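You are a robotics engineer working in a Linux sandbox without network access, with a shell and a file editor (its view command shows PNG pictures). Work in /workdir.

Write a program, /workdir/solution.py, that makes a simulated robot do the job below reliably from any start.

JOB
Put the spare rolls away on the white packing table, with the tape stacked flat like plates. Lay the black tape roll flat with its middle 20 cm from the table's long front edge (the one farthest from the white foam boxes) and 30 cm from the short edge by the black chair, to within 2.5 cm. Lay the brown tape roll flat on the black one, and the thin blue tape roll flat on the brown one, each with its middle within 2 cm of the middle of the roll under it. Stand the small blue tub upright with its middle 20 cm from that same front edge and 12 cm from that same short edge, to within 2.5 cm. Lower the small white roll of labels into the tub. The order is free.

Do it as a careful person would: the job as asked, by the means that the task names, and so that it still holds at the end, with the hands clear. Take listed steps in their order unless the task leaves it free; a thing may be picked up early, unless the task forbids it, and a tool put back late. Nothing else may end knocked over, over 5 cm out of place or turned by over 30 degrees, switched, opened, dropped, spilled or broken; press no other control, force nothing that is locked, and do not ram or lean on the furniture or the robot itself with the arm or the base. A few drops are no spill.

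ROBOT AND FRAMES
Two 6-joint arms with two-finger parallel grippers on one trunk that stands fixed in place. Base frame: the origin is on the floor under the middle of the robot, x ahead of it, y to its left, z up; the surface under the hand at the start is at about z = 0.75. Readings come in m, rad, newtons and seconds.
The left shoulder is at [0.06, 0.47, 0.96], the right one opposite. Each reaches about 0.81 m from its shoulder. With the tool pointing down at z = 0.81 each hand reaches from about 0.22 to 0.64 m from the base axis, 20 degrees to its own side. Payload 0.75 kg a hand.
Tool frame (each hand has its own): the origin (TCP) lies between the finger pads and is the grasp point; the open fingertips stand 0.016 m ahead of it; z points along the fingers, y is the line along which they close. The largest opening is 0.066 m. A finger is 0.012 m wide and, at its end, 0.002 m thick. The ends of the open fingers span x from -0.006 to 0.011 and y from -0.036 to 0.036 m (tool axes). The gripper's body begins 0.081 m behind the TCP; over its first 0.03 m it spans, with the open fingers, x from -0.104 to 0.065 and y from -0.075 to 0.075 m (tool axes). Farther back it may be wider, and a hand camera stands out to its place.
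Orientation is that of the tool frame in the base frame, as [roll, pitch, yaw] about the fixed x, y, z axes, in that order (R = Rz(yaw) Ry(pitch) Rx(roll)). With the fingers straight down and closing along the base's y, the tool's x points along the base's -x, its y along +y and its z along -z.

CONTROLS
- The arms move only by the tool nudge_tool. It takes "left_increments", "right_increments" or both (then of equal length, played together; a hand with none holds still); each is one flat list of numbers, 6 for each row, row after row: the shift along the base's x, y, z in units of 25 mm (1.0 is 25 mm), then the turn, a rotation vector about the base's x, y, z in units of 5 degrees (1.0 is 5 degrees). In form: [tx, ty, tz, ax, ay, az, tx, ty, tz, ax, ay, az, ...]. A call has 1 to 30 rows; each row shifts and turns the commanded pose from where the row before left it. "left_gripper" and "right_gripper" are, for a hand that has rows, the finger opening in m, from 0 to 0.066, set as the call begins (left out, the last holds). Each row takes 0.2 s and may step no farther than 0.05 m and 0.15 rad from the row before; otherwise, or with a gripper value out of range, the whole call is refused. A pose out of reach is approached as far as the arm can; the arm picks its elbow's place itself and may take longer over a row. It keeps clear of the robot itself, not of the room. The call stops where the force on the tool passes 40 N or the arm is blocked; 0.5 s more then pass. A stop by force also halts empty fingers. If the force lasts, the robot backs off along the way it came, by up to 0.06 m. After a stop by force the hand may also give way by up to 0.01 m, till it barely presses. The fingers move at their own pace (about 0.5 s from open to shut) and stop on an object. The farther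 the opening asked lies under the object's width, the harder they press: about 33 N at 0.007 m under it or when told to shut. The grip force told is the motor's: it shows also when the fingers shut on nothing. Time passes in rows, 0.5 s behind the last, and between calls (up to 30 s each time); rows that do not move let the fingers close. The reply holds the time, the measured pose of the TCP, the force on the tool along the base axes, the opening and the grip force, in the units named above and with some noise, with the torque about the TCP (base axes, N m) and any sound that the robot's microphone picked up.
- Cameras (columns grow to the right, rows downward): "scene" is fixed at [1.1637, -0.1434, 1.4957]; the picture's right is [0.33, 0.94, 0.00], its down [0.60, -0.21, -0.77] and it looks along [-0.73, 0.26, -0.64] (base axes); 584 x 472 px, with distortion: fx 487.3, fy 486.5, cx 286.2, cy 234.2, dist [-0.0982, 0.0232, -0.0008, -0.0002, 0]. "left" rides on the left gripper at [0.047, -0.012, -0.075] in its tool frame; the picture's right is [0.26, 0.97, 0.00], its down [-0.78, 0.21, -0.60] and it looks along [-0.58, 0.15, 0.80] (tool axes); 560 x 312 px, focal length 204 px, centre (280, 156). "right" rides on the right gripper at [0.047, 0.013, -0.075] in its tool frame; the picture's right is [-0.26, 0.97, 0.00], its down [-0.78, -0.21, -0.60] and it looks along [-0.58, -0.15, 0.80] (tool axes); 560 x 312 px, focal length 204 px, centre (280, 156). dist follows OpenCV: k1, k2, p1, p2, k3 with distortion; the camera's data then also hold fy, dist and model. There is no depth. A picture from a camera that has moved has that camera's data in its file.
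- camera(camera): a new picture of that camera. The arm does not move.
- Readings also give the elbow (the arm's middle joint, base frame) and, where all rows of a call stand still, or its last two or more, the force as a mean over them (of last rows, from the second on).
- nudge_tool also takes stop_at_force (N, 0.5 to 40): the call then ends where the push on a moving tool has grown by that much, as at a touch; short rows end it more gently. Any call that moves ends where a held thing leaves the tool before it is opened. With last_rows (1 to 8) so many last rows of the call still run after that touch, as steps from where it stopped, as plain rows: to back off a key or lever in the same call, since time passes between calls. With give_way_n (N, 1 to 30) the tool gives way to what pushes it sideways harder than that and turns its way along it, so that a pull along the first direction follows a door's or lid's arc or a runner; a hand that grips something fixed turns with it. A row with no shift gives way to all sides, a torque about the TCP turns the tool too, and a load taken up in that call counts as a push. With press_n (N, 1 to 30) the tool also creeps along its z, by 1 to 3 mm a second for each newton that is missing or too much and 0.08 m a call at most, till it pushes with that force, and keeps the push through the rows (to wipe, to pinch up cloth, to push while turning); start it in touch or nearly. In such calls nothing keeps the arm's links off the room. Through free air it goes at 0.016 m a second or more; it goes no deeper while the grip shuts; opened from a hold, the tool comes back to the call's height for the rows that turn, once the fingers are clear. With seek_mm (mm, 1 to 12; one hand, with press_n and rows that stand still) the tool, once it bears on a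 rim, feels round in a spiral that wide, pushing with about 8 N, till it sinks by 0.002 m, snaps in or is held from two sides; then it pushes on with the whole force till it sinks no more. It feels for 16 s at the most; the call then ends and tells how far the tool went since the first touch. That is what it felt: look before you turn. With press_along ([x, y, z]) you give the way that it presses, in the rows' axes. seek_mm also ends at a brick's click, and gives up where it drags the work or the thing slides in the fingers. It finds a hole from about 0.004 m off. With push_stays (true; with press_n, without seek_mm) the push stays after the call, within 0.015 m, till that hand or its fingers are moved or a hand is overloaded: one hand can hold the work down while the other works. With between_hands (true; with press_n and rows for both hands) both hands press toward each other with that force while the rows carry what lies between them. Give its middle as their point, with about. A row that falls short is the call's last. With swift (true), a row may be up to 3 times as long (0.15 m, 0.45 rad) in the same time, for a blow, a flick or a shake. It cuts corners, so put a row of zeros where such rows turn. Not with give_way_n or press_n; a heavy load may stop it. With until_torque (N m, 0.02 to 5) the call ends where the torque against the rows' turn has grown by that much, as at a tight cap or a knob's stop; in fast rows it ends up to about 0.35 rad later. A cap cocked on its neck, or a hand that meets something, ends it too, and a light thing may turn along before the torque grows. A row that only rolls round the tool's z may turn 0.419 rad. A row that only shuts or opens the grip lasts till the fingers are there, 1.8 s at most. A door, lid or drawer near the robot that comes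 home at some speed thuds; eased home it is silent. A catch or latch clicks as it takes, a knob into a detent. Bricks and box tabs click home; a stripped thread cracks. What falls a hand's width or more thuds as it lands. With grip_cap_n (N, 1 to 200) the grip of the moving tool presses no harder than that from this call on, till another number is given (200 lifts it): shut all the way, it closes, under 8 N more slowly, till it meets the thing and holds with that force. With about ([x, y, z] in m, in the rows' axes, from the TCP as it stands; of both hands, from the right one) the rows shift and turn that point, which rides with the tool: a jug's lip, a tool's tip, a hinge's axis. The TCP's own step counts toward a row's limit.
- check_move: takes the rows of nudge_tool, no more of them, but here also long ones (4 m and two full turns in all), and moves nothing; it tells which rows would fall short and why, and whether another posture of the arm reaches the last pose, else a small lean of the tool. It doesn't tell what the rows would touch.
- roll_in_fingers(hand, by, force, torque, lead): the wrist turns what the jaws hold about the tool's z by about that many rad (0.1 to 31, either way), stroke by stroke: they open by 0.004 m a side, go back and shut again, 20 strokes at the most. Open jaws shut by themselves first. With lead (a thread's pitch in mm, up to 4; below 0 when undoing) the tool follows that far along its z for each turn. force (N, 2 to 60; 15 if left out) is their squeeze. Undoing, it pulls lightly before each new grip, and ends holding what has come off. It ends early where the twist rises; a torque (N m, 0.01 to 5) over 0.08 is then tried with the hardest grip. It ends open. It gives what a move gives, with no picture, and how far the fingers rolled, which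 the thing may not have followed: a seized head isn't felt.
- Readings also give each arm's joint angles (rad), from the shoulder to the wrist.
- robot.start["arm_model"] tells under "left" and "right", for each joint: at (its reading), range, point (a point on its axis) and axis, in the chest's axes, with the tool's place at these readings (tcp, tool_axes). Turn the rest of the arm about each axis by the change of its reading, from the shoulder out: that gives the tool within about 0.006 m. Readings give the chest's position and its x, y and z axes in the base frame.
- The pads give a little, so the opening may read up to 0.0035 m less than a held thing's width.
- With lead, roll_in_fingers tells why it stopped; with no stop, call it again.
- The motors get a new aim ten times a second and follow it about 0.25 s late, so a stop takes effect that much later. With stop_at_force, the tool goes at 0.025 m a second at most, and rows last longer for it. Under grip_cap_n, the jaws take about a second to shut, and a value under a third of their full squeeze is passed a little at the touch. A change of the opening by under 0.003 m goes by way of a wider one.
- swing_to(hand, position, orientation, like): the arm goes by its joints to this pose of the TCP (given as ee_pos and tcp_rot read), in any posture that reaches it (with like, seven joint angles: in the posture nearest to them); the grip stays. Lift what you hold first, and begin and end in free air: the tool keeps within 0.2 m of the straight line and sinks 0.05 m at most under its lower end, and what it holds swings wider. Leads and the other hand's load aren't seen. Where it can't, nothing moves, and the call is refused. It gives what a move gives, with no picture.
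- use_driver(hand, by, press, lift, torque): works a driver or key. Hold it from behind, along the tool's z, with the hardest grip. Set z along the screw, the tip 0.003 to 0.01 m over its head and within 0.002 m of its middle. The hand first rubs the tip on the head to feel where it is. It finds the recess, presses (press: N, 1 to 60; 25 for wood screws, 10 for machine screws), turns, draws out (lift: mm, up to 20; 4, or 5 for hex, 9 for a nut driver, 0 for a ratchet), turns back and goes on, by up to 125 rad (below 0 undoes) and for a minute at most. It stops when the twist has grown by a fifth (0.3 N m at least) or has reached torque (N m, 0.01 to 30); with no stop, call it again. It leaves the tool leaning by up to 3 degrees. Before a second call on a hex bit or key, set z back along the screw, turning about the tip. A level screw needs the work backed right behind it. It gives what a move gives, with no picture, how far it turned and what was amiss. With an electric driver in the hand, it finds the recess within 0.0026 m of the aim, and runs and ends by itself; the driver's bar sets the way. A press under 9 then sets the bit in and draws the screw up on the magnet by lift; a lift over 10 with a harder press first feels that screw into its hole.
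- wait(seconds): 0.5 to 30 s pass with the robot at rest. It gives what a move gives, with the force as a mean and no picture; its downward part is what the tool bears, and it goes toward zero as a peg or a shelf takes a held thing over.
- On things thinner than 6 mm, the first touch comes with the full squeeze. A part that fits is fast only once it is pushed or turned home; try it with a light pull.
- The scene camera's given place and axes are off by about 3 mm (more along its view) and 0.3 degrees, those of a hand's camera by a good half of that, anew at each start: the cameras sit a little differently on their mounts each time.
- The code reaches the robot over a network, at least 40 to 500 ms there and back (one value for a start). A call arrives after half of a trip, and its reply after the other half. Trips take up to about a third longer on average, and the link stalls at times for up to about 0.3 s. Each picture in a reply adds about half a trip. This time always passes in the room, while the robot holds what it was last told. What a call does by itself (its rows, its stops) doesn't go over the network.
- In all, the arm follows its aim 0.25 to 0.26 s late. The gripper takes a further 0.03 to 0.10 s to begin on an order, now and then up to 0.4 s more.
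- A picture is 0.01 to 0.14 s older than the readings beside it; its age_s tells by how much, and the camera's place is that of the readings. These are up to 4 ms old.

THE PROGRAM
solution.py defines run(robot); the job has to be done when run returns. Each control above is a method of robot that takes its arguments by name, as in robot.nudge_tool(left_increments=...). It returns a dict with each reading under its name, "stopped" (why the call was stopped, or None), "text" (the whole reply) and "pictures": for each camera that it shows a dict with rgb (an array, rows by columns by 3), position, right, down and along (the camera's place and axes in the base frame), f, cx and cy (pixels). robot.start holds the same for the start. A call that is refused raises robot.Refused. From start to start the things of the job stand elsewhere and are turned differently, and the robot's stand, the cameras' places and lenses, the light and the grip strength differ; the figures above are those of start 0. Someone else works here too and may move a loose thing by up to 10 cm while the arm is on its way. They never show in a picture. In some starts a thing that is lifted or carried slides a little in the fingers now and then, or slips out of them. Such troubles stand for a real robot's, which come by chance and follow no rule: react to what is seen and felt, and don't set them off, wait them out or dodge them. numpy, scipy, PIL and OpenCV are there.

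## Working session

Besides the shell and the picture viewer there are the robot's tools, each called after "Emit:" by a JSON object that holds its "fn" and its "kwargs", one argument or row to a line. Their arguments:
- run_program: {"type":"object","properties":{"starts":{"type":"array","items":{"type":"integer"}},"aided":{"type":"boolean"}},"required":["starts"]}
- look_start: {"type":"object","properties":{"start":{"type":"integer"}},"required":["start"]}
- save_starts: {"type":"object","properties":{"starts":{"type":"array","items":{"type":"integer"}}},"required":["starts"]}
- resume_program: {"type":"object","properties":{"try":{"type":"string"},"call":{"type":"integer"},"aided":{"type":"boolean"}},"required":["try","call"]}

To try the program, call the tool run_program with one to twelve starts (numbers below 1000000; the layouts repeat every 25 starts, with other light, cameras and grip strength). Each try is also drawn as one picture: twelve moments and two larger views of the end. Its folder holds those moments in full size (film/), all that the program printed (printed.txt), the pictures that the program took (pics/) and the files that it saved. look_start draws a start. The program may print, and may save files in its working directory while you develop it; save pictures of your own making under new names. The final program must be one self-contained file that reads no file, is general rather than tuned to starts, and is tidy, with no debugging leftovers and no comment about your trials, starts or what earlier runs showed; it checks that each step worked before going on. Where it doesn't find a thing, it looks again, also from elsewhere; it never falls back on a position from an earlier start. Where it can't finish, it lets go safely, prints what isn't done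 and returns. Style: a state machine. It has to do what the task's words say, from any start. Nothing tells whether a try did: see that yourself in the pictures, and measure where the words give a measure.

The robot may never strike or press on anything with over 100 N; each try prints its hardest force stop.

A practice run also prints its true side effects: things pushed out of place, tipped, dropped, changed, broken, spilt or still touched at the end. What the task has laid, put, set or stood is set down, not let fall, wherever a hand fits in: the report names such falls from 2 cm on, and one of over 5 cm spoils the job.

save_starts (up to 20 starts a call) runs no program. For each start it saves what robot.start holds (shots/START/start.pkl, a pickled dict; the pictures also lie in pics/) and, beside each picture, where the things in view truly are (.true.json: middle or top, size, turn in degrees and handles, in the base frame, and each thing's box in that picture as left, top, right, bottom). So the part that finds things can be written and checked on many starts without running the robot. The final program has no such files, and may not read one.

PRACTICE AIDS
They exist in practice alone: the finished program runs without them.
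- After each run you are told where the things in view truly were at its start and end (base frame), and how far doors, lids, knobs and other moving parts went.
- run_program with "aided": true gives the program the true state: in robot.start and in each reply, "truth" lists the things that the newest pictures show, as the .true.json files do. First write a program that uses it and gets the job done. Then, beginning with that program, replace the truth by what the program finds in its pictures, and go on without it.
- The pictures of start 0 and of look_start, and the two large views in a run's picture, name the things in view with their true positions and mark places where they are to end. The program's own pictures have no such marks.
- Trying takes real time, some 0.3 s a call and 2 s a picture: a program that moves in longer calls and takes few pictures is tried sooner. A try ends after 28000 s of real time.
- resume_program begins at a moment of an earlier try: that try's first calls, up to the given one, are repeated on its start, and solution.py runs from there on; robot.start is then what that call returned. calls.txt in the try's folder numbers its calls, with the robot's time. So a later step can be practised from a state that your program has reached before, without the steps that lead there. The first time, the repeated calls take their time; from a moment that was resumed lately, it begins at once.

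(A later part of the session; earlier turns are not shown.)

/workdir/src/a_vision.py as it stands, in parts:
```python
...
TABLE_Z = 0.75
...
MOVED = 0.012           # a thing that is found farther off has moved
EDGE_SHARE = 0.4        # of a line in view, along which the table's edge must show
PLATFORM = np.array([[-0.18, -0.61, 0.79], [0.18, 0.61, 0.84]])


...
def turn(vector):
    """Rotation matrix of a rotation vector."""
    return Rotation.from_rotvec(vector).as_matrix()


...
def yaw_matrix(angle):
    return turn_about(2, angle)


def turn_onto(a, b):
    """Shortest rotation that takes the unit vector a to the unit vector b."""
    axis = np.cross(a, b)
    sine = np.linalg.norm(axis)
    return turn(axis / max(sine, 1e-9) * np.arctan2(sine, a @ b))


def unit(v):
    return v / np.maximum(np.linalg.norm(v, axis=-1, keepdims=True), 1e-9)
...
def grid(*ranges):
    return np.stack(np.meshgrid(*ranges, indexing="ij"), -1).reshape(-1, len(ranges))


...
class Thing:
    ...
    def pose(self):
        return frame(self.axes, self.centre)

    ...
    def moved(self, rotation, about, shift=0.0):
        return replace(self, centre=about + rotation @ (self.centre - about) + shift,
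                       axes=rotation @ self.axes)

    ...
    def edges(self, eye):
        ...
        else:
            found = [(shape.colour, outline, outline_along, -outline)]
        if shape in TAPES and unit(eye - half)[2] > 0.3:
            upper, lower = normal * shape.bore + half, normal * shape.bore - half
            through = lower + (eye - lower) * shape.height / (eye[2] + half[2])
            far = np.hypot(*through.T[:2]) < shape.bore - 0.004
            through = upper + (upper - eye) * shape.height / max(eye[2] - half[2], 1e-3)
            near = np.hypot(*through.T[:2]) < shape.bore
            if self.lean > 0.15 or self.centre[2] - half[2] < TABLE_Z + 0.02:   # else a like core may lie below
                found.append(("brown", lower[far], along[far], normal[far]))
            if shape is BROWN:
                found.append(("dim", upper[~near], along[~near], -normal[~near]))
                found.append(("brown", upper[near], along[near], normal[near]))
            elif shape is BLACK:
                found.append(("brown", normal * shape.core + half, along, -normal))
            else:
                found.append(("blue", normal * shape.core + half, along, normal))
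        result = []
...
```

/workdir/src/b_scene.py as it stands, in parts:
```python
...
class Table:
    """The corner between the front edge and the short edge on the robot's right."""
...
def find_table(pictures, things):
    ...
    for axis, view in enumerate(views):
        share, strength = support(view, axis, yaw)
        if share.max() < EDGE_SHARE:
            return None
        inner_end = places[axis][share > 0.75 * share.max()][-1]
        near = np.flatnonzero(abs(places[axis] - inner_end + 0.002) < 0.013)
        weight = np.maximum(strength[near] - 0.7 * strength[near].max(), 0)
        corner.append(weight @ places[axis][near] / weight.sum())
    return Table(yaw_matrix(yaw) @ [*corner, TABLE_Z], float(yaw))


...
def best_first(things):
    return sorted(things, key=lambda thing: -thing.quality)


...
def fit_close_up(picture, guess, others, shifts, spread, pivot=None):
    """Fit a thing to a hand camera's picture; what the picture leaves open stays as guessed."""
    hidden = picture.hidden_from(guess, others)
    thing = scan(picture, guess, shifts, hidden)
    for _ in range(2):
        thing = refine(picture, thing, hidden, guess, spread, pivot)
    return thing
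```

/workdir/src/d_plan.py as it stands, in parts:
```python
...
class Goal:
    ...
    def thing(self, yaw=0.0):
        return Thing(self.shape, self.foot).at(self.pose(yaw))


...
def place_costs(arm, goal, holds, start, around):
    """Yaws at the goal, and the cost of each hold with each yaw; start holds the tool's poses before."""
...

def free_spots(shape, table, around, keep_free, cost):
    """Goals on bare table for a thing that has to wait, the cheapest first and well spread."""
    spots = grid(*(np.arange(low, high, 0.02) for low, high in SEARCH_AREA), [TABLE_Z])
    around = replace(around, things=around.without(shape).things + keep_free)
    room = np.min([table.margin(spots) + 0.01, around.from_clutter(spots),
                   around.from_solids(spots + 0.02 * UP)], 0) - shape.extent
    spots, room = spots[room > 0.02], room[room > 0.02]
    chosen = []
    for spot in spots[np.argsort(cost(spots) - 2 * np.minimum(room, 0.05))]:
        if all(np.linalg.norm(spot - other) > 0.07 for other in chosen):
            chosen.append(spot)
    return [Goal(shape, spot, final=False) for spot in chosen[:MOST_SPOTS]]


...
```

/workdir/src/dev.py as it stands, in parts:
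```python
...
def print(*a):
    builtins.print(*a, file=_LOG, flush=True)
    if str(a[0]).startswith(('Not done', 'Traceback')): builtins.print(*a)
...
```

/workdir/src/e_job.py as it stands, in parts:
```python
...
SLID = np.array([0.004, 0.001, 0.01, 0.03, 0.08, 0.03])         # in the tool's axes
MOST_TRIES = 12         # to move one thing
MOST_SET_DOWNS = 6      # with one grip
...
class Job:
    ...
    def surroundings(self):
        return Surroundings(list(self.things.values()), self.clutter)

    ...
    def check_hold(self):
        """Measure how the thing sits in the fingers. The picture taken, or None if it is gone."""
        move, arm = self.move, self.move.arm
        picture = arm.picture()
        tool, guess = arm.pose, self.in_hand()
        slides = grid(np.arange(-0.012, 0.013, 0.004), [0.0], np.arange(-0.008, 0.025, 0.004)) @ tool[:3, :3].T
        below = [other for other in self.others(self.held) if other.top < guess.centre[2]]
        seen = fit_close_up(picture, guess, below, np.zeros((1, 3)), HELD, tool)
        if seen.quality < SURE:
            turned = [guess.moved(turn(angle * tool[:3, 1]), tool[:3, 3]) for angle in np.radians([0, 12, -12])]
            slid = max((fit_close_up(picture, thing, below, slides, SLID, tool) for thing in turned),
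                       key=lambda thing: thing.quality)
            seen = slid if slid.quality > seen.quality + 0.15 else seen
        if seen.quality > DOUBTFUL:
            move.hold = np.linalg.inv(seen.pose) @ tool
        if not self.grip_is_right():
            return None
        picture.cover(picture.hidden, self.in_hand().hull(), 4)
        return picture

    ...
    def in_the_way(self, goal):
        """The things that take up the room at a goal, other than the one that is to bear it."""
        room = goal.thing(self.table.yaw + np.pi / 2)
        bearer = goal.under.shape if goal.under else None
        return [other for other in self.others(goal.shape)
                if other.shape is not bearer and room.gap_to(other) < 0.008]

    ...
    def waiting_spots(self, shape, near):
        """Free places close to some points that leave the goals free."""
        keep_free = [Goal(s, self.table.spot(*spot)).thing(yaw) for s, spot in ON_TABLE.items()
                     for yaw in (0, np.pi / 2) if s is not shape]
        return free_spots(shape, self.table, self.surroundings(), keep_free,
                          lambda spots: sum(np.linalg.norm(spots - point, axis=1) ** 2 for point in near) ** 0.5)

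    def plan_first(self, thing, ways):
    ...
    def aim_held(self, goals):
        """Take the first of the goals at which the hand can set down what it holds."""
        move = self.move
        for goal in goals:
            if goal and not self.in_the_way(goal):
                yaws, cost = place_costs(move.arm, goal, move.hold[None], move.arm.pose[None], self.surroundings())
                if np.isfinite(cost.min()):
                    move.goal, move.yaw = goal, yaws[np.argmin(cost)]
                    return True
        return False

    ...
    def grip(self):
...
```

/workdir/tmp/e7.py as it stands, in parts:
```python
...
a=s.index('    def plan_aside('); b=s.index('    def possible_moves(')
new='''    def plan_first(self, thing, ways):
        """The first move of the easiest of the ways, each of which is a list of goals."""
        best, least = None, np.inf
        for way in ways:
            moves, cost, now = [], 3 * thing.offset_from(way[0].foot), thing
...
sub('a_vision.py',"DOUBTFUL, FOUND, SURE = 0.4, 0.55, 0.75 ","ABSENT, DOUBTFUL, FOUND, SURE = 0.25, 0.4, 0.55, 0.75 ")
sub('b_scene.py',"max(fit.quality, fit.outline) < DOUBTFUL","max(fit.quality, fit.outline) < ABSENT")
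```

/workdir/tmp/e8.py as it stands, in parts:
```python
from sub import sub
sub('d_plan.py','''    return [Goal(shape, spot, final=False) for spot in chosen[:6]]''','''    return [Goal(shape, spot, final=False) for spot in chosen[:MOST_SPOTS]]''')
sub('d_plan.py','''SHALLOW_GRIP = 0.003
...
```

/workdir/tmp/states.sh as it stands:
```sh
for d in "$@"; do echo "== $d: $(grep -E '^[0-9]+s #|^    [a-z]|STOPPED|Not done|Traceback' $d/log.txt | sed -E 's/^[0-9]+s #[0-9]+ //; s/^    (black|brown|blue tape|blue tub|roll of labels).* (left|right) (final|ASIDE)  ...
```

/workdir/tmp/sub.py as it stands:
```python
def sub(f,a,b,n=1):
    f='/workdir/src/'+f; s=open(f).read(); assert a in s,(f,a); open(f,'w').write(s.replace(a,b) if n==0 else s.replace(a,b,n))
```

Emit:
{"fn": "run_program", "kwargs": {
  "starts": [300,301,302,303,304,305,306,307,308,309,310,311]
}}

```text
start 300: the program ran to its end; ended at 207 s after 148 calls; force stops 0; side effects: none; picture: runs/025_start300/film.png
truly, at the start (base frame, m): duct tape middle [0.32, 0.118, 0.774], turned 5.0 degrees; front packing table strip top [0.365, 0.247, 0.75], turned -90.0 degrees; packing tape roll middle [0.292, -0.143, 0.774], turned 92.0 degrees; masking tape middle [0.589, 0.04, 0.762], turned -173.0 degrees; blue tub middle [0.615, -0.132, 0.794], turned -90.0 degrees; label roll middle [0.311, -0.018, 0.787], turned 172.0 degrees; marker pen middle [0.368, 0.4, 0.759], turned -90.0 degrees
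truly, at the end (base frame, m): duct tape middle [0.438, -0.055, 0.774], turned -8.0 degrees; front packing table strip top [0.365, 0.247, 0.75], turned -90.0 degrees; packing tape roll middle [0.44, -0.051, 0.822], turned 77.0 degrees; masking tape middle [0.442, -0.052, 0.858], turned -170.0 degrees; blue tub middle [0.443, -0.235, 0.794], turned -50.0 degrees; label roll middle [0.444, -0.234, 0.791], turned -178.0 degrees; blue tray top [0.443, -0.235, 0.754], turned -50.0 degrees

start 301: the program ran to its end; ended at 221 s after 145 calls; force stops 0; side effects: none; picture: runs/025_start301/film.png
truly, at the start (base frame, m): duct tape middle [0.27, 0.158, 0.774], turned 96.0 degrees; front packing table strip top [0.315, 0.347, 0.75], turned -90.0 degrees; packing tape roll middle [0.267, -0.124, 0.774], turned -25.0 degrees; masking tape middle [0.573, 0.122, 0.762], turned 28.0 degrees; blue tub middle [0.605, -0.176, 0.794], turned -90.0 degrees; label roll middle [0.266, 0.023, 0.787], turned 113.0 degrees; blue tray top [0.605, -0.176, 0.754], turned -90.0 degrees
truly, at the end (base frame, m): duct tape middle [0.392, 0.04, 0.774], turned 95.0 degrees; front packing table strip top [0.315, 0.347, 0.75], turned -90.0 degrees; packing tape roll middle [0.389, 0.041, 0.822], turned -43.0 degrees; masking tape middle [0.394, 0.039, 0.858], turned 10.0 degrees; blue tub middle [0.389, -0.139, 0.794], turned -52.0 degrees; label roll middle [0.388, -0.138, 0.791], turned 123.0 degrees; blue tray top [0.389, -0.139, 0.754], turned -52.0 degrees; marker pen middle [0.282, 0.5, 0.759], turned -90.0 degrees; kitchen scale tare button middle [0.155, -1.014, 0.839], slid to -0.0 (shut 0.0, open 0.002); crossed-out label middle [-0.009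, -1.02, 0.821], turned -90.0 degrees; shipping label middle [-0.063, -1.02, 0.821], turned -90.0 degrees; label backing sheet middle [-0.09, -1.02, 0.82], turned -90.0 degrees; shipping label middle [-0.117, -1.02, 0.821], turned -90.0 degrees; left grey cupboard door middle [0.073, -0.927, 0.65], turned to 0.0 degrees (shut 0.0, open 108.0)
truly, parts that move: left grey cupboard door turns from 0 (shut) to 108 (open) degrees: 0 at the start, 0 to 0 on the way, 0 at the end; kitchen scale tare button slides from 0 (shut) to 2 (open) mm: -0 at the start, -0 to -0 on the way, -0 at the end

start 302: the program ran to its end; ended at 215 s after 155 calls; force stops 0; side effects: none; picture: runs/025_start302/film.png
truly, at the start (base frame, m): duct tape middle [0.301, 0.14, 0.774], turned -81.0 degrees; front packing table strip top [0.315, 0.297, 0.75], turned -90.0 degrees; packing tape roll middle [0.27, -0.15, 0.774], turned -90.0 degrees; masking tape middle [0.543, 0.098, 0.762], turned -19.0 degrees; blue tub middle [0.644, -0.188, 0.794], turned -90.0 degrees; label roll middle [0.257, 0.014, 0.787], turned -16.0 degrees
truly, at the end (base frame, m): duct tape middle [0.388, -0.012, 0.774], turned -72.0 degrees; front packing table strip top [0.315, 0.297, 0.75], turned -90.0 degrees; packing tape roll middle [0.39, -0.013, 0.822], turned -96.0 degrees; masking tape middle [0.391, -0.013, 0.858], turned -28.0 degrees; blue tub middle [0.391, -0.19, 0.794], turned -38.0 degrees; label roll middle [0.392, -0.187, 0.791], turned 3.0 degrees; blue tray top [0.391, -0.19, 0.754], turned -38.0 degrees; marker pen middle [0.3, 0.45, 0.759], turned -90.0 degrees; kitchen scale tare button middle [0.155, -1.064, 0.839], slid to -0.0 (shut 0.0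, open 0.002); crossed-out label middle [-0.009, -1.07, 0.821], turned -90.0 degrees
truly, parts that move: kitchen scale tare button slides from 0 (shut) to 2 (open) mm: -0 at the start, -0 to -0 on the way, -0 at the end

start 303: the program ran to its end; ended at 222 s after 150 calls; force stops 0; side effects: none; picture: runs/025_start303/film.png
truly, at the start (base frame, m): duct tape middle [0.325, 0.25, 0.774], turned -90.0 degrees; front packing table strip top [0.315, 0.397, 0.75], turned -90.0 degrees; packing tape roll middle [0.291, -0.066, 0.774], turned 162.0 degrees; masking tape middle [0.534, 0.18, 0.762], turned 9.0 degrees; blue tub middle [0.501, 0.026, 0.794], turned -90.0 degrees; label roll middle [0.272, 0.102, 0.787], turned 130.0 degrees; marker pen middle [0.335, 0.55, 0.759], turned -90.0 degrees
truly, at the end (base frame, m): duct tape middle [0.388, 0.087, 0.774], turned -108.0 degrees; front packing table strip top [0.315, 0.397, 0.75], turned -90.0 degrees; packing tape roll middle [0.391, 0.085, 0.822], turned 177.0 degrees; masking tape middle [0.393, 0.08, 0.858], turned -19.0 degrees; blue tub middle [0.397, -0.088, 0.794], turned -60.0 degrees; label roll middle [0.4, -0.086, 0.791], turned 109.0 degrees; kitchen scale tare button middle [0.155, -0.964, 0.839], slid to -0.0 (shut 0.0, open 0.002); crossed-out label middle [-0.009, -0.97, 0.821], turned -90.0 degrees; shipping label middle [-0.063, -0.97, 0.821], turned -90.0 degrees; label backing sheet middle [-0.09, -0.97, 0.82], turned -90.0 degrees; marker pen middle [0.335, 0.55, 0.759], turned -90.0 degrees; shipping label middle [-0.117, -0.97, 0.821], turned -90.0 degrees; left grey cupboard door middle [0.073, -0.877, 0.65], turned to 0.0 degrees (shut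 0.0, open 108.0); kitchen scale middle [0.21, -1.05, 0.829], turned 180.0 degrees
truly, parts that move: left grey cupboard door turns from 0 (shut) to 108 (open) degrees: 0 at the start, 0 to 0 on the way, 0 at the end; kitchen scale tare button slides from 0 (shut) to 2 (open) mm: -0 at the start, -0 to -0 on the way, -0 at the end

start 304: the program ran to its end; ended at 222 s after 144 calls; force stops 0; side effects: none; picture: runs/025_start304/film.png
truly, at the start (base frame, m): duct tape middle [0.276, 0.186, 0.774], turned -85.0 degrees; front packing table strip top [0.315, 0.347, 0.75], turned -90.0 degrees; packing tape roll middle [0.24, -0.11, 0.774], turned -7.0 degrees; masking tape middle [0.585, 0.131, 0.762], turned -73.0 degrees; blue tub middle [0.556, -0.095, 0.794], turned -90.0 degrees; label roll middle [0.246, 0.055, 0.787], turned 152.0 degrees; marker pen middle [0.286, 0.5, 0.759], turned -90.0 degrees
truly, at the end (base frame, m): duct tape middle [0.388, 0.047, 0.774], turned -86.0 degrees; front packing table strip top [0.315, 0.347, 0.75], turned -90.0 degrees; packing tape roll middle [0.39, 0.042, 0.822], turned 11.0 degrees; masking tape middle [0.392, 0.039, 0.858], turned -82.0 degrees; blue tub middle [0.392, -0.13, 0.794], turned -51.0 degrees; label roll middle [0.394, -0.127, 0.791], turned 175.0 degrees; kitchen scale tare button middle [0.155, -1.014, 0.839], slid to -0.0 (shut 0.0, open 0.002); marker pen middle [0.286, 0.5, 0.759], turned -90.0 degrees; crossed-out label middle [-0.009, -1.02, 0.821], turned -90.0 degrees; shipping label middle [-0.063, -1.02, 0.821], turned -90.0 degrees; label backing sheet middle [-0.09, -1.02, 0.82], turned -90.0 degrees; shipping label middle [-0.117, -1.02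, 0.821], turned -90.0 degrees; left grey cupboard door middle [0.073, -0.927, 0.65], turned to 0.0 degrees (shut 0.0, open 108.0)
truly, parts that move: left grey cupboard door turns from 0 (shut) to 108 (open) degrees: 0 at the start, 0 to 0 on the way, 0 at the end; kitchen scale tare button slides from 0 (shut) to 2 (open) mm: -0 at the start, -0 to -0 on the way, -0 at the end

start 305: the program ran to its end; ended at 216 s after 151 calls; force stops 0; side effects: none; picture: runs/025_start305/film.png
truly, at the start (base frame, m): duct tape middle [0.317, 0.122, 0.774], turned 90.0 degrees; front packing table strip top [0.315, 0.297, 0.75], turned -90.0 degrees; packing tape roll middle [0.261, -0.172, 0.774], turned 147.0 degrees; masking tape middle [0.581, 0.071, 0.762], turned 148.0 degrees; blue tub middle [0.629, -0.153, 0.794], turned -90.0 degrees; label roll middle [0.258, -0.028, 0.787], turned 81.0 degrees; blue tray top [0.629, -0.153, 0.754], turned -90.0 degrees; marker pen middle [0.323, 0.45, 0.759], turned -90.0 degrees
truly, at the end (base frame, m): duct tape middle [0.388, -0.01, 0.774], turned 90.0 degrees; front packing table strip top [0.315, 0.297, 0.75], turned -90.0 degrees; packing tape roll middle [0.385, -0.011, 0.822], turned 115.0 degrees; masking tape middle [0.389, -0.013, 0.858], turned 140.0 degrees; blue tub middle [0.379, -0.198, 0.794], turned -42.0 degrees; label roll middle [0.377, -0.197, 0.791], turned 104.0 degrees; kitchen scale tare button middle [0.155, -1.064, 0.839], slid to -0.0 (shut 0.0, open 0.002); marker pen middle [0.323, 0.45, 0.759], turned -90.0 degrees
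truly, parts that move: kitchen scale tare button slides from 0 (shut) to 2 (open) mm: -0 at the start, -0 to -0 on the way, -0 at the end

start 306: the program ran to its end; ended at 229 s after 145 calls; force stops 0; side effects: none; picture: runs/025_start306/film.png
truly, at the start (base frame, m): duct tape middle [0.311, 0.3, 0.774], turned -90.0 degrees; front packing table strip top [0.315, 0.447, 0.75], turned -90.0 degrees; packing tape roll middle [0.266, 0.001, 0.774], turned 18.0 degrees; masking tape middle [0.584, 0.236, 0.762], turned 169.0 degrees; blue tub middle [0.503, -0.008, 0.794], turned -90.0 degrees; label roll middle [0.273, 0.182, 0.787], turned 9.0 degrees
truly, at the end (base frame, m): duct tape middle [0.387, 0.137, 0.774], turned -102.0 degrees; front packing table strip top [0.315, 0.447, 0.75], turned -90.0 degrees; packing tape roll middle [0.389, 0.134, 0.822], turned 37.0 degrees; masking tape middle [0.39, 0.132, 0.858], turned 147.0 degrees; blue tub middle [0.39, -0.047, 0.794], turned -140.0 degrees; label roll middle [0.393, -0.049, 0.791], turned -40.0 degrees; kitchen scale tare button middle [0.155, -0.914, 0.839], slid to -0.0 (shut 0.0, open 0.002); crossed-out label middle [-0.009, -0.92, 0.821], turned -90.0 degrees; shipping label middle [-0.063, -0.92, 0.821], turned -90.0 degrees; label backing sheet middle [-0.09, -0.92, 0.82], turned -90.0 degrees; marker pen middle [0.321, 0.6, 0.759], turned -90.0 degrees; kitchen scale middle [0.21, -1.0, 0.829], turned 180.0 degrees; shipping label middle [-0.171, -0.92, 0.821], turned -90.0 degrees; left grey cupboard door middle [0.073, -0.827, 0.65], turned to 0.0 degrees (shut 0.0, open 108.0)
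truly, parts that move: left grey cupboard door turns from 0 (shut) to 108 (open) degrees: 0 at the start, 0 to 0 on the way, 0 at the end; kitchen scale tare button slides from 0 (shut) to 2 (open) mm: -0 at the start, -0 to -0 on the way, -0 at the end

start 307: the program ran to its end; ended at 275 s after 189 calls; force stops 0; side effects: none; picture: runs/025_start307/film.png
truly, at the start (base frame, m): duct tape middle [0.287, 0.176, 0.774], turned -93.0 degrees; front packing table strip top [0.315, 0.297, 0.75], turned -90.0 degrees; packing tape roll middle [0.29, -0.155, 0.774], turned 144.0 degrees; masking tape middle [0.552, 0.095, 0.762], turned -65.0 degrees; blue tub middle [0.592, -0.152, 0.794], turned -90.0 degrees; label roll middle [0.281, 0.034, 0.787], turned -178.0 degrees; blue tray top [0.592, -0.152, 0.754], turned -90.0 degrees; marker pen middle [0.335, 0.45, 0.759], turned -90.0 degrees
truly, at the end (base frame, m): duct tape middle [0.387, -0.01, 0.774], turned -91.0 degrees; front packing table strip top [0.315, 0.297, 0.75], turned -90.0 degrees; packing tape roll middle [0.389, -0.01, 0.822], turned 139.0 degrees; masking tape middle [0.389, -0.008, 0.858], turned -76.0 degrees; blue tub middle [0.39, -0.188, 0.794], turned -49.0 degrees; label roll middle [0.392, -0.185, 0.791], turned -146.0 degrees; kitchen scale tare button middle [0.155, -1.064, 0.839], slid to -0.0 (shut 0.0, open 0.002); marker pen middle [0.335, 0.45, 0.759], turned -90.0 degrees; crossed-out label middle [-0.009, -1.07, 0.821], turned -90.0 degrees
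truly, parts that move: kitchen scale tare button slides from 0 (shut) to 2 (open) mm: -0 at the start, -0 to -0 on the way, -0 at the end

start 308: the program ran to its end; ended at 279 s after 179 calls; force stops 0; side effects: none; picture: runs/025_start308/film.png
truly, at the start (base frame, m): duct tape middle [0.249, 0.19, 0.774], turned -179.0 degrees; front packing table strip top [0.315, 0.347, 0.75], turned -90.0 degrees; packing tape roll middle [0.246, -0.105, 0.774], turned -155.0 degrees; masking tape middle [0.573, 0.116, 0.762], turned -76.0 degrees; blue tub middle [0.623, -0.065, 0.794], turned -90.0 degrees; label roll middle [0.241, 0.08, 0.787], turned -2.0 degrees; blue tray top [0.623, -0.065, 0.754], turned -90.0 degrees
truly, at the end (base frame, m): duct tape middle [0.388, 0.041, 0.774], turned -169.0 degrees; front packing table strip top [0.315, 0.347, 0.75], turned -90.0 degrees; packing tape roll middle [0.389, 0.043, 0.822], turned 172.0 degrees; masking tape middle [0.39, 0.041, 0.858], turned -104.0 degrees; blue tub middle [0.394, -0.132, 0.794], turned -21.0 degrees; label roll middle [0.394, -0.128, 0.791], turned -105.0 degrees; blue tray top [0.394, -0.132, 0.754], turned -21.0 degrees; kitchen scale tare button middle [0.155, -1.014, 0.839], slid to -0.0 (shut 0.0, open 0.002); marker pen middle [0.287, 0.5, 0.759], turned -90.0 degrees; crossed-out label middle [-0.009, -1.02, 0.821], turned -90.0 degrees; shipping label middle [-0.063, -1.02, 0.821], turned -90.0 degrees; label backing sheet middle [-0.09, -1.02, 0.82], turned -90.0 degrees; shipping label middle [-0.117, -1.02, 0.821], turned -90.0 degrees; left grey cupboard door middle [0.073, -0.927, 0.65], turned to 0.0 degrees (shut 0.0, open 108.0)
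truly, parts that move: left grey cupboard door turns from 0 (shut) to 108 (open) degrees: 0 at the start, 0 to 0 on the way, 0 at the end; kitchen scale tare button slides from 0 (shut) to 2 (open) mm: -0 at the start, -0 to -0 on the way, -0 at the end

start 309: the program ran to its end; ended at 216 s after 158 calls; force stops 0; side effects: none; picture: runs/025_start309/film.png
truly, at the start (base frame, m): duct tape middle [0.264, 0.3, 0.774], turned -90.0 degrees; front packing table strip top [0.315, 0.447, 0.75], turned -90.0 degrees; packing tape roll middle [0.251, -0.018, 0.774], turned 107.0 degrees; masking tape middle [0.538, 0.229, 0.762], turned -110.0 degrees; blue tub middle [0.576, 0.079, 0.794], turned -90.0 degrees; label roll middle [0.221, 0.165, 0.787], turned -89.0 degrees; front teal parcel middle [0.657, 0.499, 0.784]; marker pen middle [0.274, 0.6, 0.759], turned -90.0 degrees
truly, at the end (base frame, m): duct tape middle [0.389, 0.141, 0.774], turned -91.0 degrees; front packing table strip top [0.315, 0.447, 0.75], turned -90.0 degrees; packing tape roll middle [0.389, 0.136, 0.822], turned 125.0 degrees; masking tape middle [0.389, 0.138, 0.858], turned -136.0 degrees; blue tub middle [0.388, -0.036, 0.794], turned -140.0 degrees; label roll middle [0.389, -0.037, 0.791], turned -138.0 degrees; kitchen scale tare button middle [0.155, -0.914, 0.839], slid to -0.0 (shut 0.0, open 0.002); crossed-out label middle [-0.009, -0.92, 0.821], turned -90.0 degrees; shipping label middle [-0.063, -0.92, 0.821], turned -90.0 degrees; marker pen middle [0.274, 0.6, 0.759], turned -90.0 degrees; label backing sheet middle [-0.09, -0.92, 0.82], turned -90.0 degrees; shipping label middle [-0.117, -0.92, 0.821], turned -90.0 degrees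; kitchen scale middle [0.21, -1.0, 0.829], turned 180.0 degrees; left grey cupboard door middle [0.073, -0.827, 0.65], turned to 0.0 degrees (shut 0.0, open 108.0); shipping label middle [-0.171, -0.92, 0.821], turned -90.0 degrees
truly, parts that move: left grey cupboard door turns from 0 (shut) to 108 (open) degrees: 0 at the start, 0 to 0 on the way, 0 at the end; kitchen scale tare button slides from 0 (shut) to 2 (open) mm: -0 at the start, -0 to -0 on the way, -0 at the end

start 310: the program ran to its end; ended at 215 s after 147 calls; force stops 0; side effects: none; picture: runs/025_start310/film.png
truly, at the start (base frame, m): duct tape middle [0.269, 0.224, 0.774], turned 66.0 degrees; front packing table strip top [0.315, 0.397, 0.75], turned -90.0 degrees; packing tape roll middle [0.283, -0.075, 0.774], turned -104.0 degrees; masking tape middle [0.587, 0.175, 0.762], turned 92.0 degrees; blue tub middle [0.536, -0.084, 0.794], turned -90.0 degrees; label roll middle [0.25, 0.088, 0.787], turned -90.0 degrees
truly, at the end (base frame, m): duct tape middle [0.387, 0.088, 0.774], turned 63.0 degrees; front packing table strip top [0.315, 0.397, 0.75], turned -90.0 degrees; packing tape roll middle [0.388, 0.086, 0.822], turned -94.0 degrees; masking tape middle [0.391, 0.083, 0.858], turned 86.0 degrees; blue tub middle [0.388, -0.089, 0.794], turned -49.0 degrees; label roll middle [0.386, -0.086, 0.791], turned -58.0 degrees; kitchen scale tare button middle [0.155, -0.964, 0.839], slid to -0.0 (shut 0.0, open 0.002); crossed-out label middle [-0.009, -0.97, 0.821], turned -90.0 degrees; marker pen middle [0.3, 0.538, 0.759], turned -90.0 degrees; shipping label middle [-0.063, -0.97, 0.821], turned -90.0 degrees; label backing sheet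 middle [-0.09, -0.97, 0.82], turned -90.0 degrees; shipping label middle [-0.117, -0.97, 0.821], turned -90.0 degrees; left grey cupboard door middle [0.073, -0.877, 0.65], turned to 0.0 degrees (shut 0.0, open 108.0); kitchen scale middle [0.21, -1.05, 0.829], turned 180.0 degrees; shipping label middle [-0.171, -0.97, 0.821], turned -90.0 degrees
truly, parts that move: left grey cupboard door turns from 0 (shut) to 108 (open) degrees: 0 at the start, 0 to 0 on the way, 0 at the end; kitchen scale tare button slides from 0 (shut) to 2 (open) mm: -0 at the start, -0 to -0 on the way, -0 at the end

start 311: the program ran to its end; ended at 290 s after 183 calls; force stops 0; side effects: none; picture: runs/025_start311/film.png
truly, at the start (base frame, m): duct tape middle [0.253, 0.23, 0.774], turned 10.0 degrees; front packing table strip top [0.315, 0.397, 0.75], turned -90.0 degrees; packing tape roll middle [0.27, -0.065, 0.774], turned -90.0 degrees; masking tape middle [0.567, 0.176, 0.762], turned -110.0 degrees; blue tub middle [0.611, -0.096, 0.794], turned -90.0 degrees; label roll middle [0.271, 0.103, 0.787], turned 79.0 degrees; blue tray top [0.611, -0.096, 0.754], turned -90.0 degrees
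truly, at the end (base frame, m): duct tape middle [0.395, 0.099, 0.774], turned 11.0 degrees; front packing table strip top [0.315, 0.397, 0.75], turned -90.0 degrees; packing tape roll middle [0.396, 0.098, 0.822], turned -72.0 degrees; masking tape middle [0.398, 0.095, 0.858], turned -129.0 degrees; blue tub middle [0.394, -0.082, 0.794], turned -40.0 degrees; label roll middle [0.391, -0.075, 0.791], turned 69.0 degrees; kitchen scale tare button middle [0.155, -0.964, 0.839], slid to -0.0 (shut 0.0, open 0.002); crossed-out label middle [-0.009, -0.97, 0.821], turned -90.0 degrees; marker pen middle [0.3, 0.535, 0.759], turned -90.0 degrees; shipping label middle [-0.063, -0.97, 0.821], turned -90.0 degrees; label backing sheet middle [-0.09, -0.97, 0.82], turned -90.0 degrees; shipping label middle [-0.117, -0.97, 0.821], turned -90.0 degrees; left grey cupboard door middle [0.073, -0.877, 0.65], turned to 0.0 degrees (shut 0.0, open 108.0); kitchen scale middle [0.21, -1.05, 0.829], turned 180.0 degrees; shipping label middle [-0.171, -0.97, 0.821], turned -90.0 degrees
truly, parts that move: left grey cupboard door turns from 0 (shut) to 108 (open) degrees: 0 at the start, 0 to 0 on the way, 0 at the end; kitchen scale tare button slides from 0 (shut) to 2 (open) mm: -0 at the start, -0 to -0 on the way, -0 at the end
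```

```bash
cd /workdir; sh tmp/states.sh runs/025_*; ls runs/025_start311; cat runs/025_start311/printed.txt | head; cat > tmp/score.py <<'EOF'
# paste-free scorer: reads the reply text if the try's folder keeps it
import glob,sys,os
for d in sorted(glob.glob('/workdir/runs/'+sys.argv[1])): print(d,[f for f in os.listdir(d) if not f.startswith('d')]); break
EOF
python tmp/score.py '025_*'
```

```text
== runs/025_start300: [black right final 1.13 t20] OK [brown right final 0.02 t0] OK [blue tub right final 0.86 t20] OK [roll of labels right final 0.10 t0] OK [blue tape left final 1.45 t30] OK choose finish 
== runs/025_start301: [black left final 0.01 t0] OK [brown right final 0.38 t0] OK [blue tub right final 0.46 t11] OK [roll of labels right final 0.08 t0] OK [blue tape left final 0.32 t20] OK choose finish 
== runs/025_start302: [black left final 0.04 t0] OK [brown right final 0.03 t0] OK [blue tub right final 0.90 t20] OK [roll of labels right final 0.18 t0] OK [blue tape left final 0.22 t10] OK choose finish 
== runs/025_start303: [black left final 0.01 t0] OK [brown left final 0.09 t10] OK [blue tub left final 1.00 t11] OK [roll of labels right final 0.54 t20] OK [blue tape left final 0.01 t0] OK choose finish 
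== runs/025_start304: [black left final 0.01 t0] OK [brown left final 0.43 t10] OK [blue tub right final 0.35 t11] OK [roll of labels right final 0.41 t10] OK [blue tape left final 0.34 t20] OK choose finish 
== runs/025_start305: survey search choose [black left final 0.05 t0] OK [brown right final 0.03 t0] OK [blue tub right final 0.98 t20] OK [roll of labels right final 0.13 t0] OK [blue tape left final 0.78 t20] OK choose finish 
== runs/025_start306: [black left final 0.08 t10] OK [brown left final 0.00 t0] OK [blue tub left final 0.53 t20] OK [roll of labels left final 1.00 t20] OK [blue tape left final 0.04 t0] OK choose finish 
== runs/025_start307: [black left final 0.06 t0] OK [brown right final 0.03 t0] OK [blue tub right final 0.31 t11] approach descend grip lift carry STOP#75(the held thing left ) lost withdraw [blue tub right final 0.06 t4] approach descend grip lift carry align STOP#99(the held thing left ) lost withdraw [blue tub right final 0.02 t4] OK [roll of labels right final 0.34 t0] OK [blue tape left final 0.32 t10] OK choose finish 
== runs/025_start308: [black left final 0.03 t0] OK [brown left final 0.28 t10] approach descend withdraw [brown right final 0.60 t10] OK [blue tub right final 2.32 t30] OK [roll of labels right final 1.03 t20] approach descend grip lift carry STOP#117(the held thing left ) lost withdraw [roll of labels right final 0.19 t0] OK [blue tape left final 0.38 t20] OK choose finish 
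== runs/025_start309: [black left final 0.09 t10] OK [brown left final 0.00 t0] OK [blue tub left final 0.46 t20] OK [roll of labels left final 1.16 t10] OK [blue tape left final 0.00 t0] OK choose finish 
== runs/025_start310: [black left final 0.04 t0] OK [brown left final 0.09 t10] OK [blue tub right final 0.21 t11] OK [roll of labels right final 0.94 t10] OK [blue tape left final 0.11 t10] OK choose finish 
== runs/025_start311: [black left final 0.08 t10] OK [brown left final 0.08 t10] approach withdraw [brown left final 0.03 t0] OK [blue tub right final 0.87 t20] OK [blue tub right final 0.02 t4] OK [roll of labels right final 0.98 t20] OK [blue tape left final 0.10 t10] OK choose finish 
calls.txt
d005_find.jpg
d009_find.jpg
d010_loc.jpg
d012_loc.jpg
d015_loc.jpg
d018_hold.jpg
d020_hold.jpg
d021_find.jpg
d032_find.jpg
d037_find.jpg
d043_find.jpg
d048_find.jpg
d049_loc.jpg
d051_loc.jpg
d054_loc.jpg
d057_hold.jpg
d059_hold.jpg
d060_find.jpg
d071_find.jpg
d075_find.jpg
d076_loc.jpg
d079_loc.jpg
d082_loc.jpg
d085_hold.jpg
d087_hold.jpg
d088_find.jpg
d098_find.jpg
d102_find.jpg
d103_loc.jpg
d106_loc.jpg
d109_loc.jpg
d112_hold.jpg
d114_hold.jpg
d115_find.jpg
d126_find.jpg
d131_find.jpg
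d132_loc.jpg
d135_loc.jpg
d138_loc.jpg
d141_hold.jpg
d143_hold.jpg
d144_find.jpg
d156_find.jpg
d160_find.jpg
d161_loc.jpg
d163_loc.jpg
d166_loc.jpg
d169_hold.jpg
d171_hold.jpg
d172_find.jpg
d183_find.jpg
film
film.png
joints.pkl
log.txt
pics
printed.txt
shots.pkl
solution.py
/workdir/runs/025_start300 ['joints.pkl', 'log.txt', 'film', 'calls.txt', 'solution.py', 'printed.txt', 'shots.pkl', 'pics', 'film.png']
```

View /workdir/runs/025_start311/film.png

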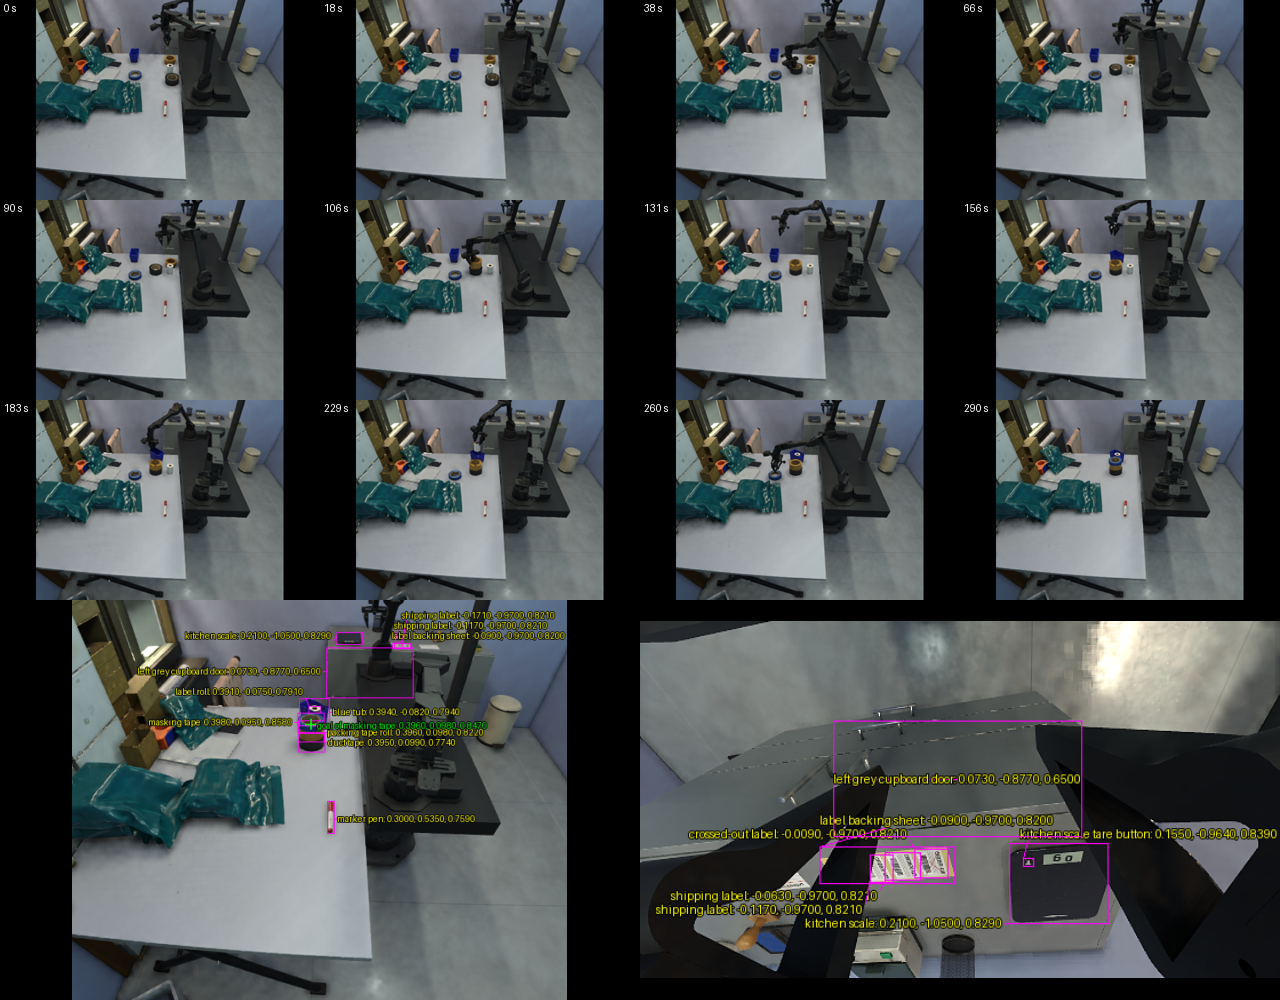

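```bash
cd /workdir/tmp; awk 'length>110{print FILENAME":"FNR": "length}' ../src/[a-e]_*.py; python - <<'EOF'
import ast,re,collections
src=open('sol.py').read(); t=ast.parse(src)
names=collections.Counter(re.findall(r'[A-Za-z_]\w*',src))
defs=[]
for n in ast.walk(t):
    if isinstance(n,(ast.FunctionDef,ast.ClassDef)): defs.append(n.name)
    elif isinstance(n,ast.Name) and isinstance(n.ctx,ast.Store): defs.append(n.id)
    elif isinstance(n,ast.Attribute) and isinstance(n.ctx,ast.Store): defs.append(n.attr)
    elif isinstance(n,ast.alias): defs.append(n.asname or n.name)
print('used once:',sorted({d for d in defs if names[d]<2}))
for f in ast.walk(t):
    if isinstance(f,ast.FunctionDef):
        st={n.id for n in ast.walk(f) if isinstance(n,ast.Name) and isinstance(n.ctx,ast.Store)}|{a.arg for a in f.args.args}
        ld={n.id for n in ast.walk(f) if isinstance(n,ast.Name) and isinstance(n.ctx,ast.Load)}
        u=st-ld-{'_','self','cls'}
        if u: print(f.name,u)
EOF
python -m pyflakes sol.py 2>&1 | head; awk 'length>105' ../src/[a-e]_*.py | wc -l; wc sol.py
```

```text
../src/a_vision.py:264: 112
../src/e_job.py:107: 111
../src/e_job.py:111: 112
../src/e_job.py:170: 113
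../src/e_job.py:222: 115
used once: ['run', 'turn_onto']
python3.13: No module named pyflakes
20
 1678  9438 79616 sol.py
```

```bash
cd /workdir; awk '/^[0-9]+s #/{split($2,a,"#"); n=a[2]} n>=30 && n<=62' runs/025_start308/log.txt | grep -v 'go#' | sed -e 's/ tl0//g; s/ l0//g' | cut -c1-220 | head -24; echo; awk '/^[0-9]+s #/{split($2,a,"#"); n=a[2]} n>=66 && n<=128' runs/025_start311/log.txt | grep -E 'find|hold|final' | sed -e 's/ tl0//g; s/ l0//g; s/black q.*| navy/navy/' | cut -c1-170; tail -3 runs/025_start311/log.txt | cut -c1-250
```

```text
55s #32 choose
    brown tape roll left final cost 0.28 tilt 10 [248.1 -98.8 774. ] [389.1  45.3 798. ]
55s #32 approach
     find#37  []
67s #37 descend
     calib ['brown 0.90 4', 'black 0.91 9'] [ 0.   0.  -0.1  0.4  0.7 -1.4] [0.  4.8]
     locate#38 brown q0.90 s0.65 [ 248.  -100.1  775. ] [-0.  -1.3  1. ]
     calib [] [ 0.   0.  -0.1  0.4  0.7 -1.4] [0.  4.8]
     locate#40 None 
69s #40 withdraw
71s #41 survey
     find#46 black q0.96 s1.00 [389.1  45.3 774. ] | brown q0.91 s1.00 [ 271.3 -147.4  774. ] | blue q0.92 s1.00 [573.4 119.7 762.5] | navy q0.89 s1.00 [622.9 -61.8 794. ] | paper q0.96 s1.00 [243.4  85.1 787. ] ['brown'
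82s #46 choose
    brown tape roll right final cost 0.60 tilt 10 [ 271.3 -147.4  774. ] [389.1  45.3 798. ]
82s #46 approach
     find#51  []
94s #51 descend
     calib ['brown 0.86 6'] [ 0.2 -0.2  0.1 -0.9 -1.  -0.1] [-1.   4.2]
     locate#52 brown q0.88 s0.75 [ 271.4 -148.   774.6] [ 0.1 -0.6  0.6]
     calib ['brown 0.87 1'] [ 0.2 -0.2  0.1 -1.1 -1.  -0.2] [-1.3  4.7]
     locate#54 brown q0.87 s0.73 [ 271.2 -147.7  774.1] [-0.1 -0.3  0.1]
     calib ['brown 0.76 0'] [ 0.2 -0.2  0.1 -1.2 -1.  -0.2] [-1.3  4.8]
     locate#57 brown q0.77 s0.58 [ 271.1 -147.3  774. ] [-0.2  0.1 -0. ]
99s #57 grip

     find#71 navy q0.84 s1.00 [605.8 -93.3 794. ] | paper q0.93 s1.00 [268.5 110.4 787. ] []
    blue tub right final cost 0.87 tilt 20 [605.8 -93.3 794. ] [386.8 -80.5 750. ]
     find#75  []
     hold#85 True [0.79] navy q0.79 s0.23 l1 [ 602.5 -100.1  814.3] [13.8 60.2 31.3] [-19.9   4.1] gap 2.4
     hold#87 True [0.81] navy q0.81 s0.24 l1 [387.3 -77.5 829.3] [12.6 60.4 31.6] [-20.    4.3] gap 2.4
     find#88  []
     find#98 navy q0.94 s0.65 [390.1 -61.  794. ] | paper q0.95 s1.00 [268.5 110.5 787. ] ['navy']
    blue tub right final cost 0.02 tilt 4 [390.1 -61.  794. ] [386.8 -80.5 750. ]
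     find#102  []
     hold#112 True [0.88] navy q0.88 s0.41 [393.4 -64.3 817.9] [-3.8 59.5 35.8] [0.1 4.5] gap 2.4
     hold#114 True [0.87] navy q0.87 s0.42 l1 [387.9 -80.7 819.7] [-4.1 58.9 36.6] [-0.1  5.2] gap 2.4
     find#115  []
     find#126 navy q0.90 s0.68 [386.8 -72.5 794. ] | paper q0.94 s1.00 [268.6 110.4 787. ] []
    roll of labels right final cost 0.98 tilt 20 [268.6 110.4 787. ] [386.8 -72.5 754. ]
     find#131  []
290s #183 choose
290s #183 choose
290s #183 finish
```

```bash
cd /workdir/tmp; cat > e11.py <<'EOF'
from sub import sub
sub('a_vision.py','''def turn_onto(a, b):
    """Shortest rotation that takes the unit vector a to the unit vector b."""
    axis = np.cross(a, b)
    sine = np.linalg.norm(axis)
    return turn(axis / max(sine, 1e-9) * np.arctan2(sine, a @ b))


''','')
sub('a_vision.py','''            if self.lean > 0.15 or self.centre[2] - half[2] < TABLE_Z + 0.02:   # else a like core may lie below
''','''            stacked = self.lean < 0.15 and self.centre[2] - half[2] > TABLE_Z + 0.02
            if not stacked:     # else a like core may lie below
''')
sub('a_vision.py','''EDGE_SHARE = 0.4        # of a line in view, along which the table's edge must show
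''','''EDGE_SHARE = 0.4        # of a line in view, along which the table's edge must show
EDGE_INSET = 0.004      # the step in brightness is found that far inside of the front edge
''')
sub('b_scene.py','''    return Table(yaw_matrix(yaw) @ [*corner, TABLE_Z], float(yaw))''','''    return Table(yaw_matrix(yaw) @ [corner[0] - EDGE_INSET, corner[1], TABLE_Z], float(yaw))''')
sub('e_job.py','''        slides = grid(np.arange(-0.012, 0.013, 0.004), [0.0], np.arange(-0.008, 0.025, 0.004)) @ tool[:3, :3].T
''','')
sub('e_job.py','''            turned = [guess.moved(turn(angle * tool[:3, 1]), tool[:3, 3]) for angle in np.radians([0, 12, -12])]
            slid = max((fit_close_up(picture, thing, below, slides, SLID, tool) for thing in turned),
                       key=lambda thing: thing.quality)
''','''            slides = SLIDES @ tool[:3, :3].T
            swung = [guess.moved(turn(angle * tool[:3, 1]), tool[:3, 3]) for angle in SWINGS]
            slid = best_first(fit_close_up(picture, thing, below, slides, SLID, tool) for thing in swung)[0]
''')
sub('e_job.py','''MOST_TRIES = 12 ''','''# Where a thing that slid in the fingers is sought: shifts in the tool's axes, and turns about the grip.
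SLIDES = grid(np.arange(-0.012, 0.013, 0.004), [0.0], np.arange(-0.008, 0.025, 0.004))
SWINGS = np.radians([0, 12, -12])
MOST_TRIES = 12 ''')
sub('e_job.py','''        return free_spots(shape, self.table, self.surroundings(), keep_free,
                          lambda spots: sum(np.linalg.norm(spots - point, axis=1) ** 2 for point in near) ** 0.5)
''','''        return free_spots(shape, self.table, self.surroundings(), keep_free, near)
''')
sub('d_plan.py','''def free_spots(shape, table, around, keep_free, cost):
    """Goals on bare table for a thing that has to wait, the cheapest first and well spread."""''','''def free_spots(shape, table, around, keep_free, near):
    """Goals on bare table for a thing that has to wait: well spread, the closest to some points first."""''')
sub('d_plan.py','''    chosen = []
    for spot in spots[np.argsort(cost(spots) - 2 * np.minimum(room, 0.05))]:''','''    distance = np.linalg.norm(spots[:, None] - np.array(near), axis=(1, 2))
    chosen = []
    for spot in spots[np.argsort(distance - 2 * np.minimum(room, 0.05))]:''')
sub('e_job.py','''        move = self.move
        for goal in goals:
            if goal and not self.in_the_way(goal):
                yaws, cost = place_costs(move.arm, goal, move.hold[None], move.arm.pose[None], self.surroundings())
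''','''        move, arm = self.move, self.move.arm
        for goal in goals:
            if goal and not self.in_the_way(goal):
                yaws, cost = place_costs(arm, goal, move.hold[None], arm.pose[None], self.surroundings())
''')
EOF
python e11.py; sh dev.sh; awk 'length>110{print FILENAME":"FNR": "length}' ../src/[a-e]_*.py; timeout 300 python t43.py '022_start1[28]*' 2 | cut -c1-120 | tail -4
```

```text
022_start189 [-118.   65.] gaps [45, 58] OK paper~:2.2 paper^:3.4 paper:1.4 blue:0.1 7s
022_start189 [-117.   74.] gaps [48, 51] OK paper~:1.8 paper^:3.4 paper:1.4 blue:0.1 8s
022_start189 [-132.   31.] gaps [42, 90] OK paper~:1.8 paper^:3.6 paper:1.4 blue:0.1 8s
0.8888888888888888
```

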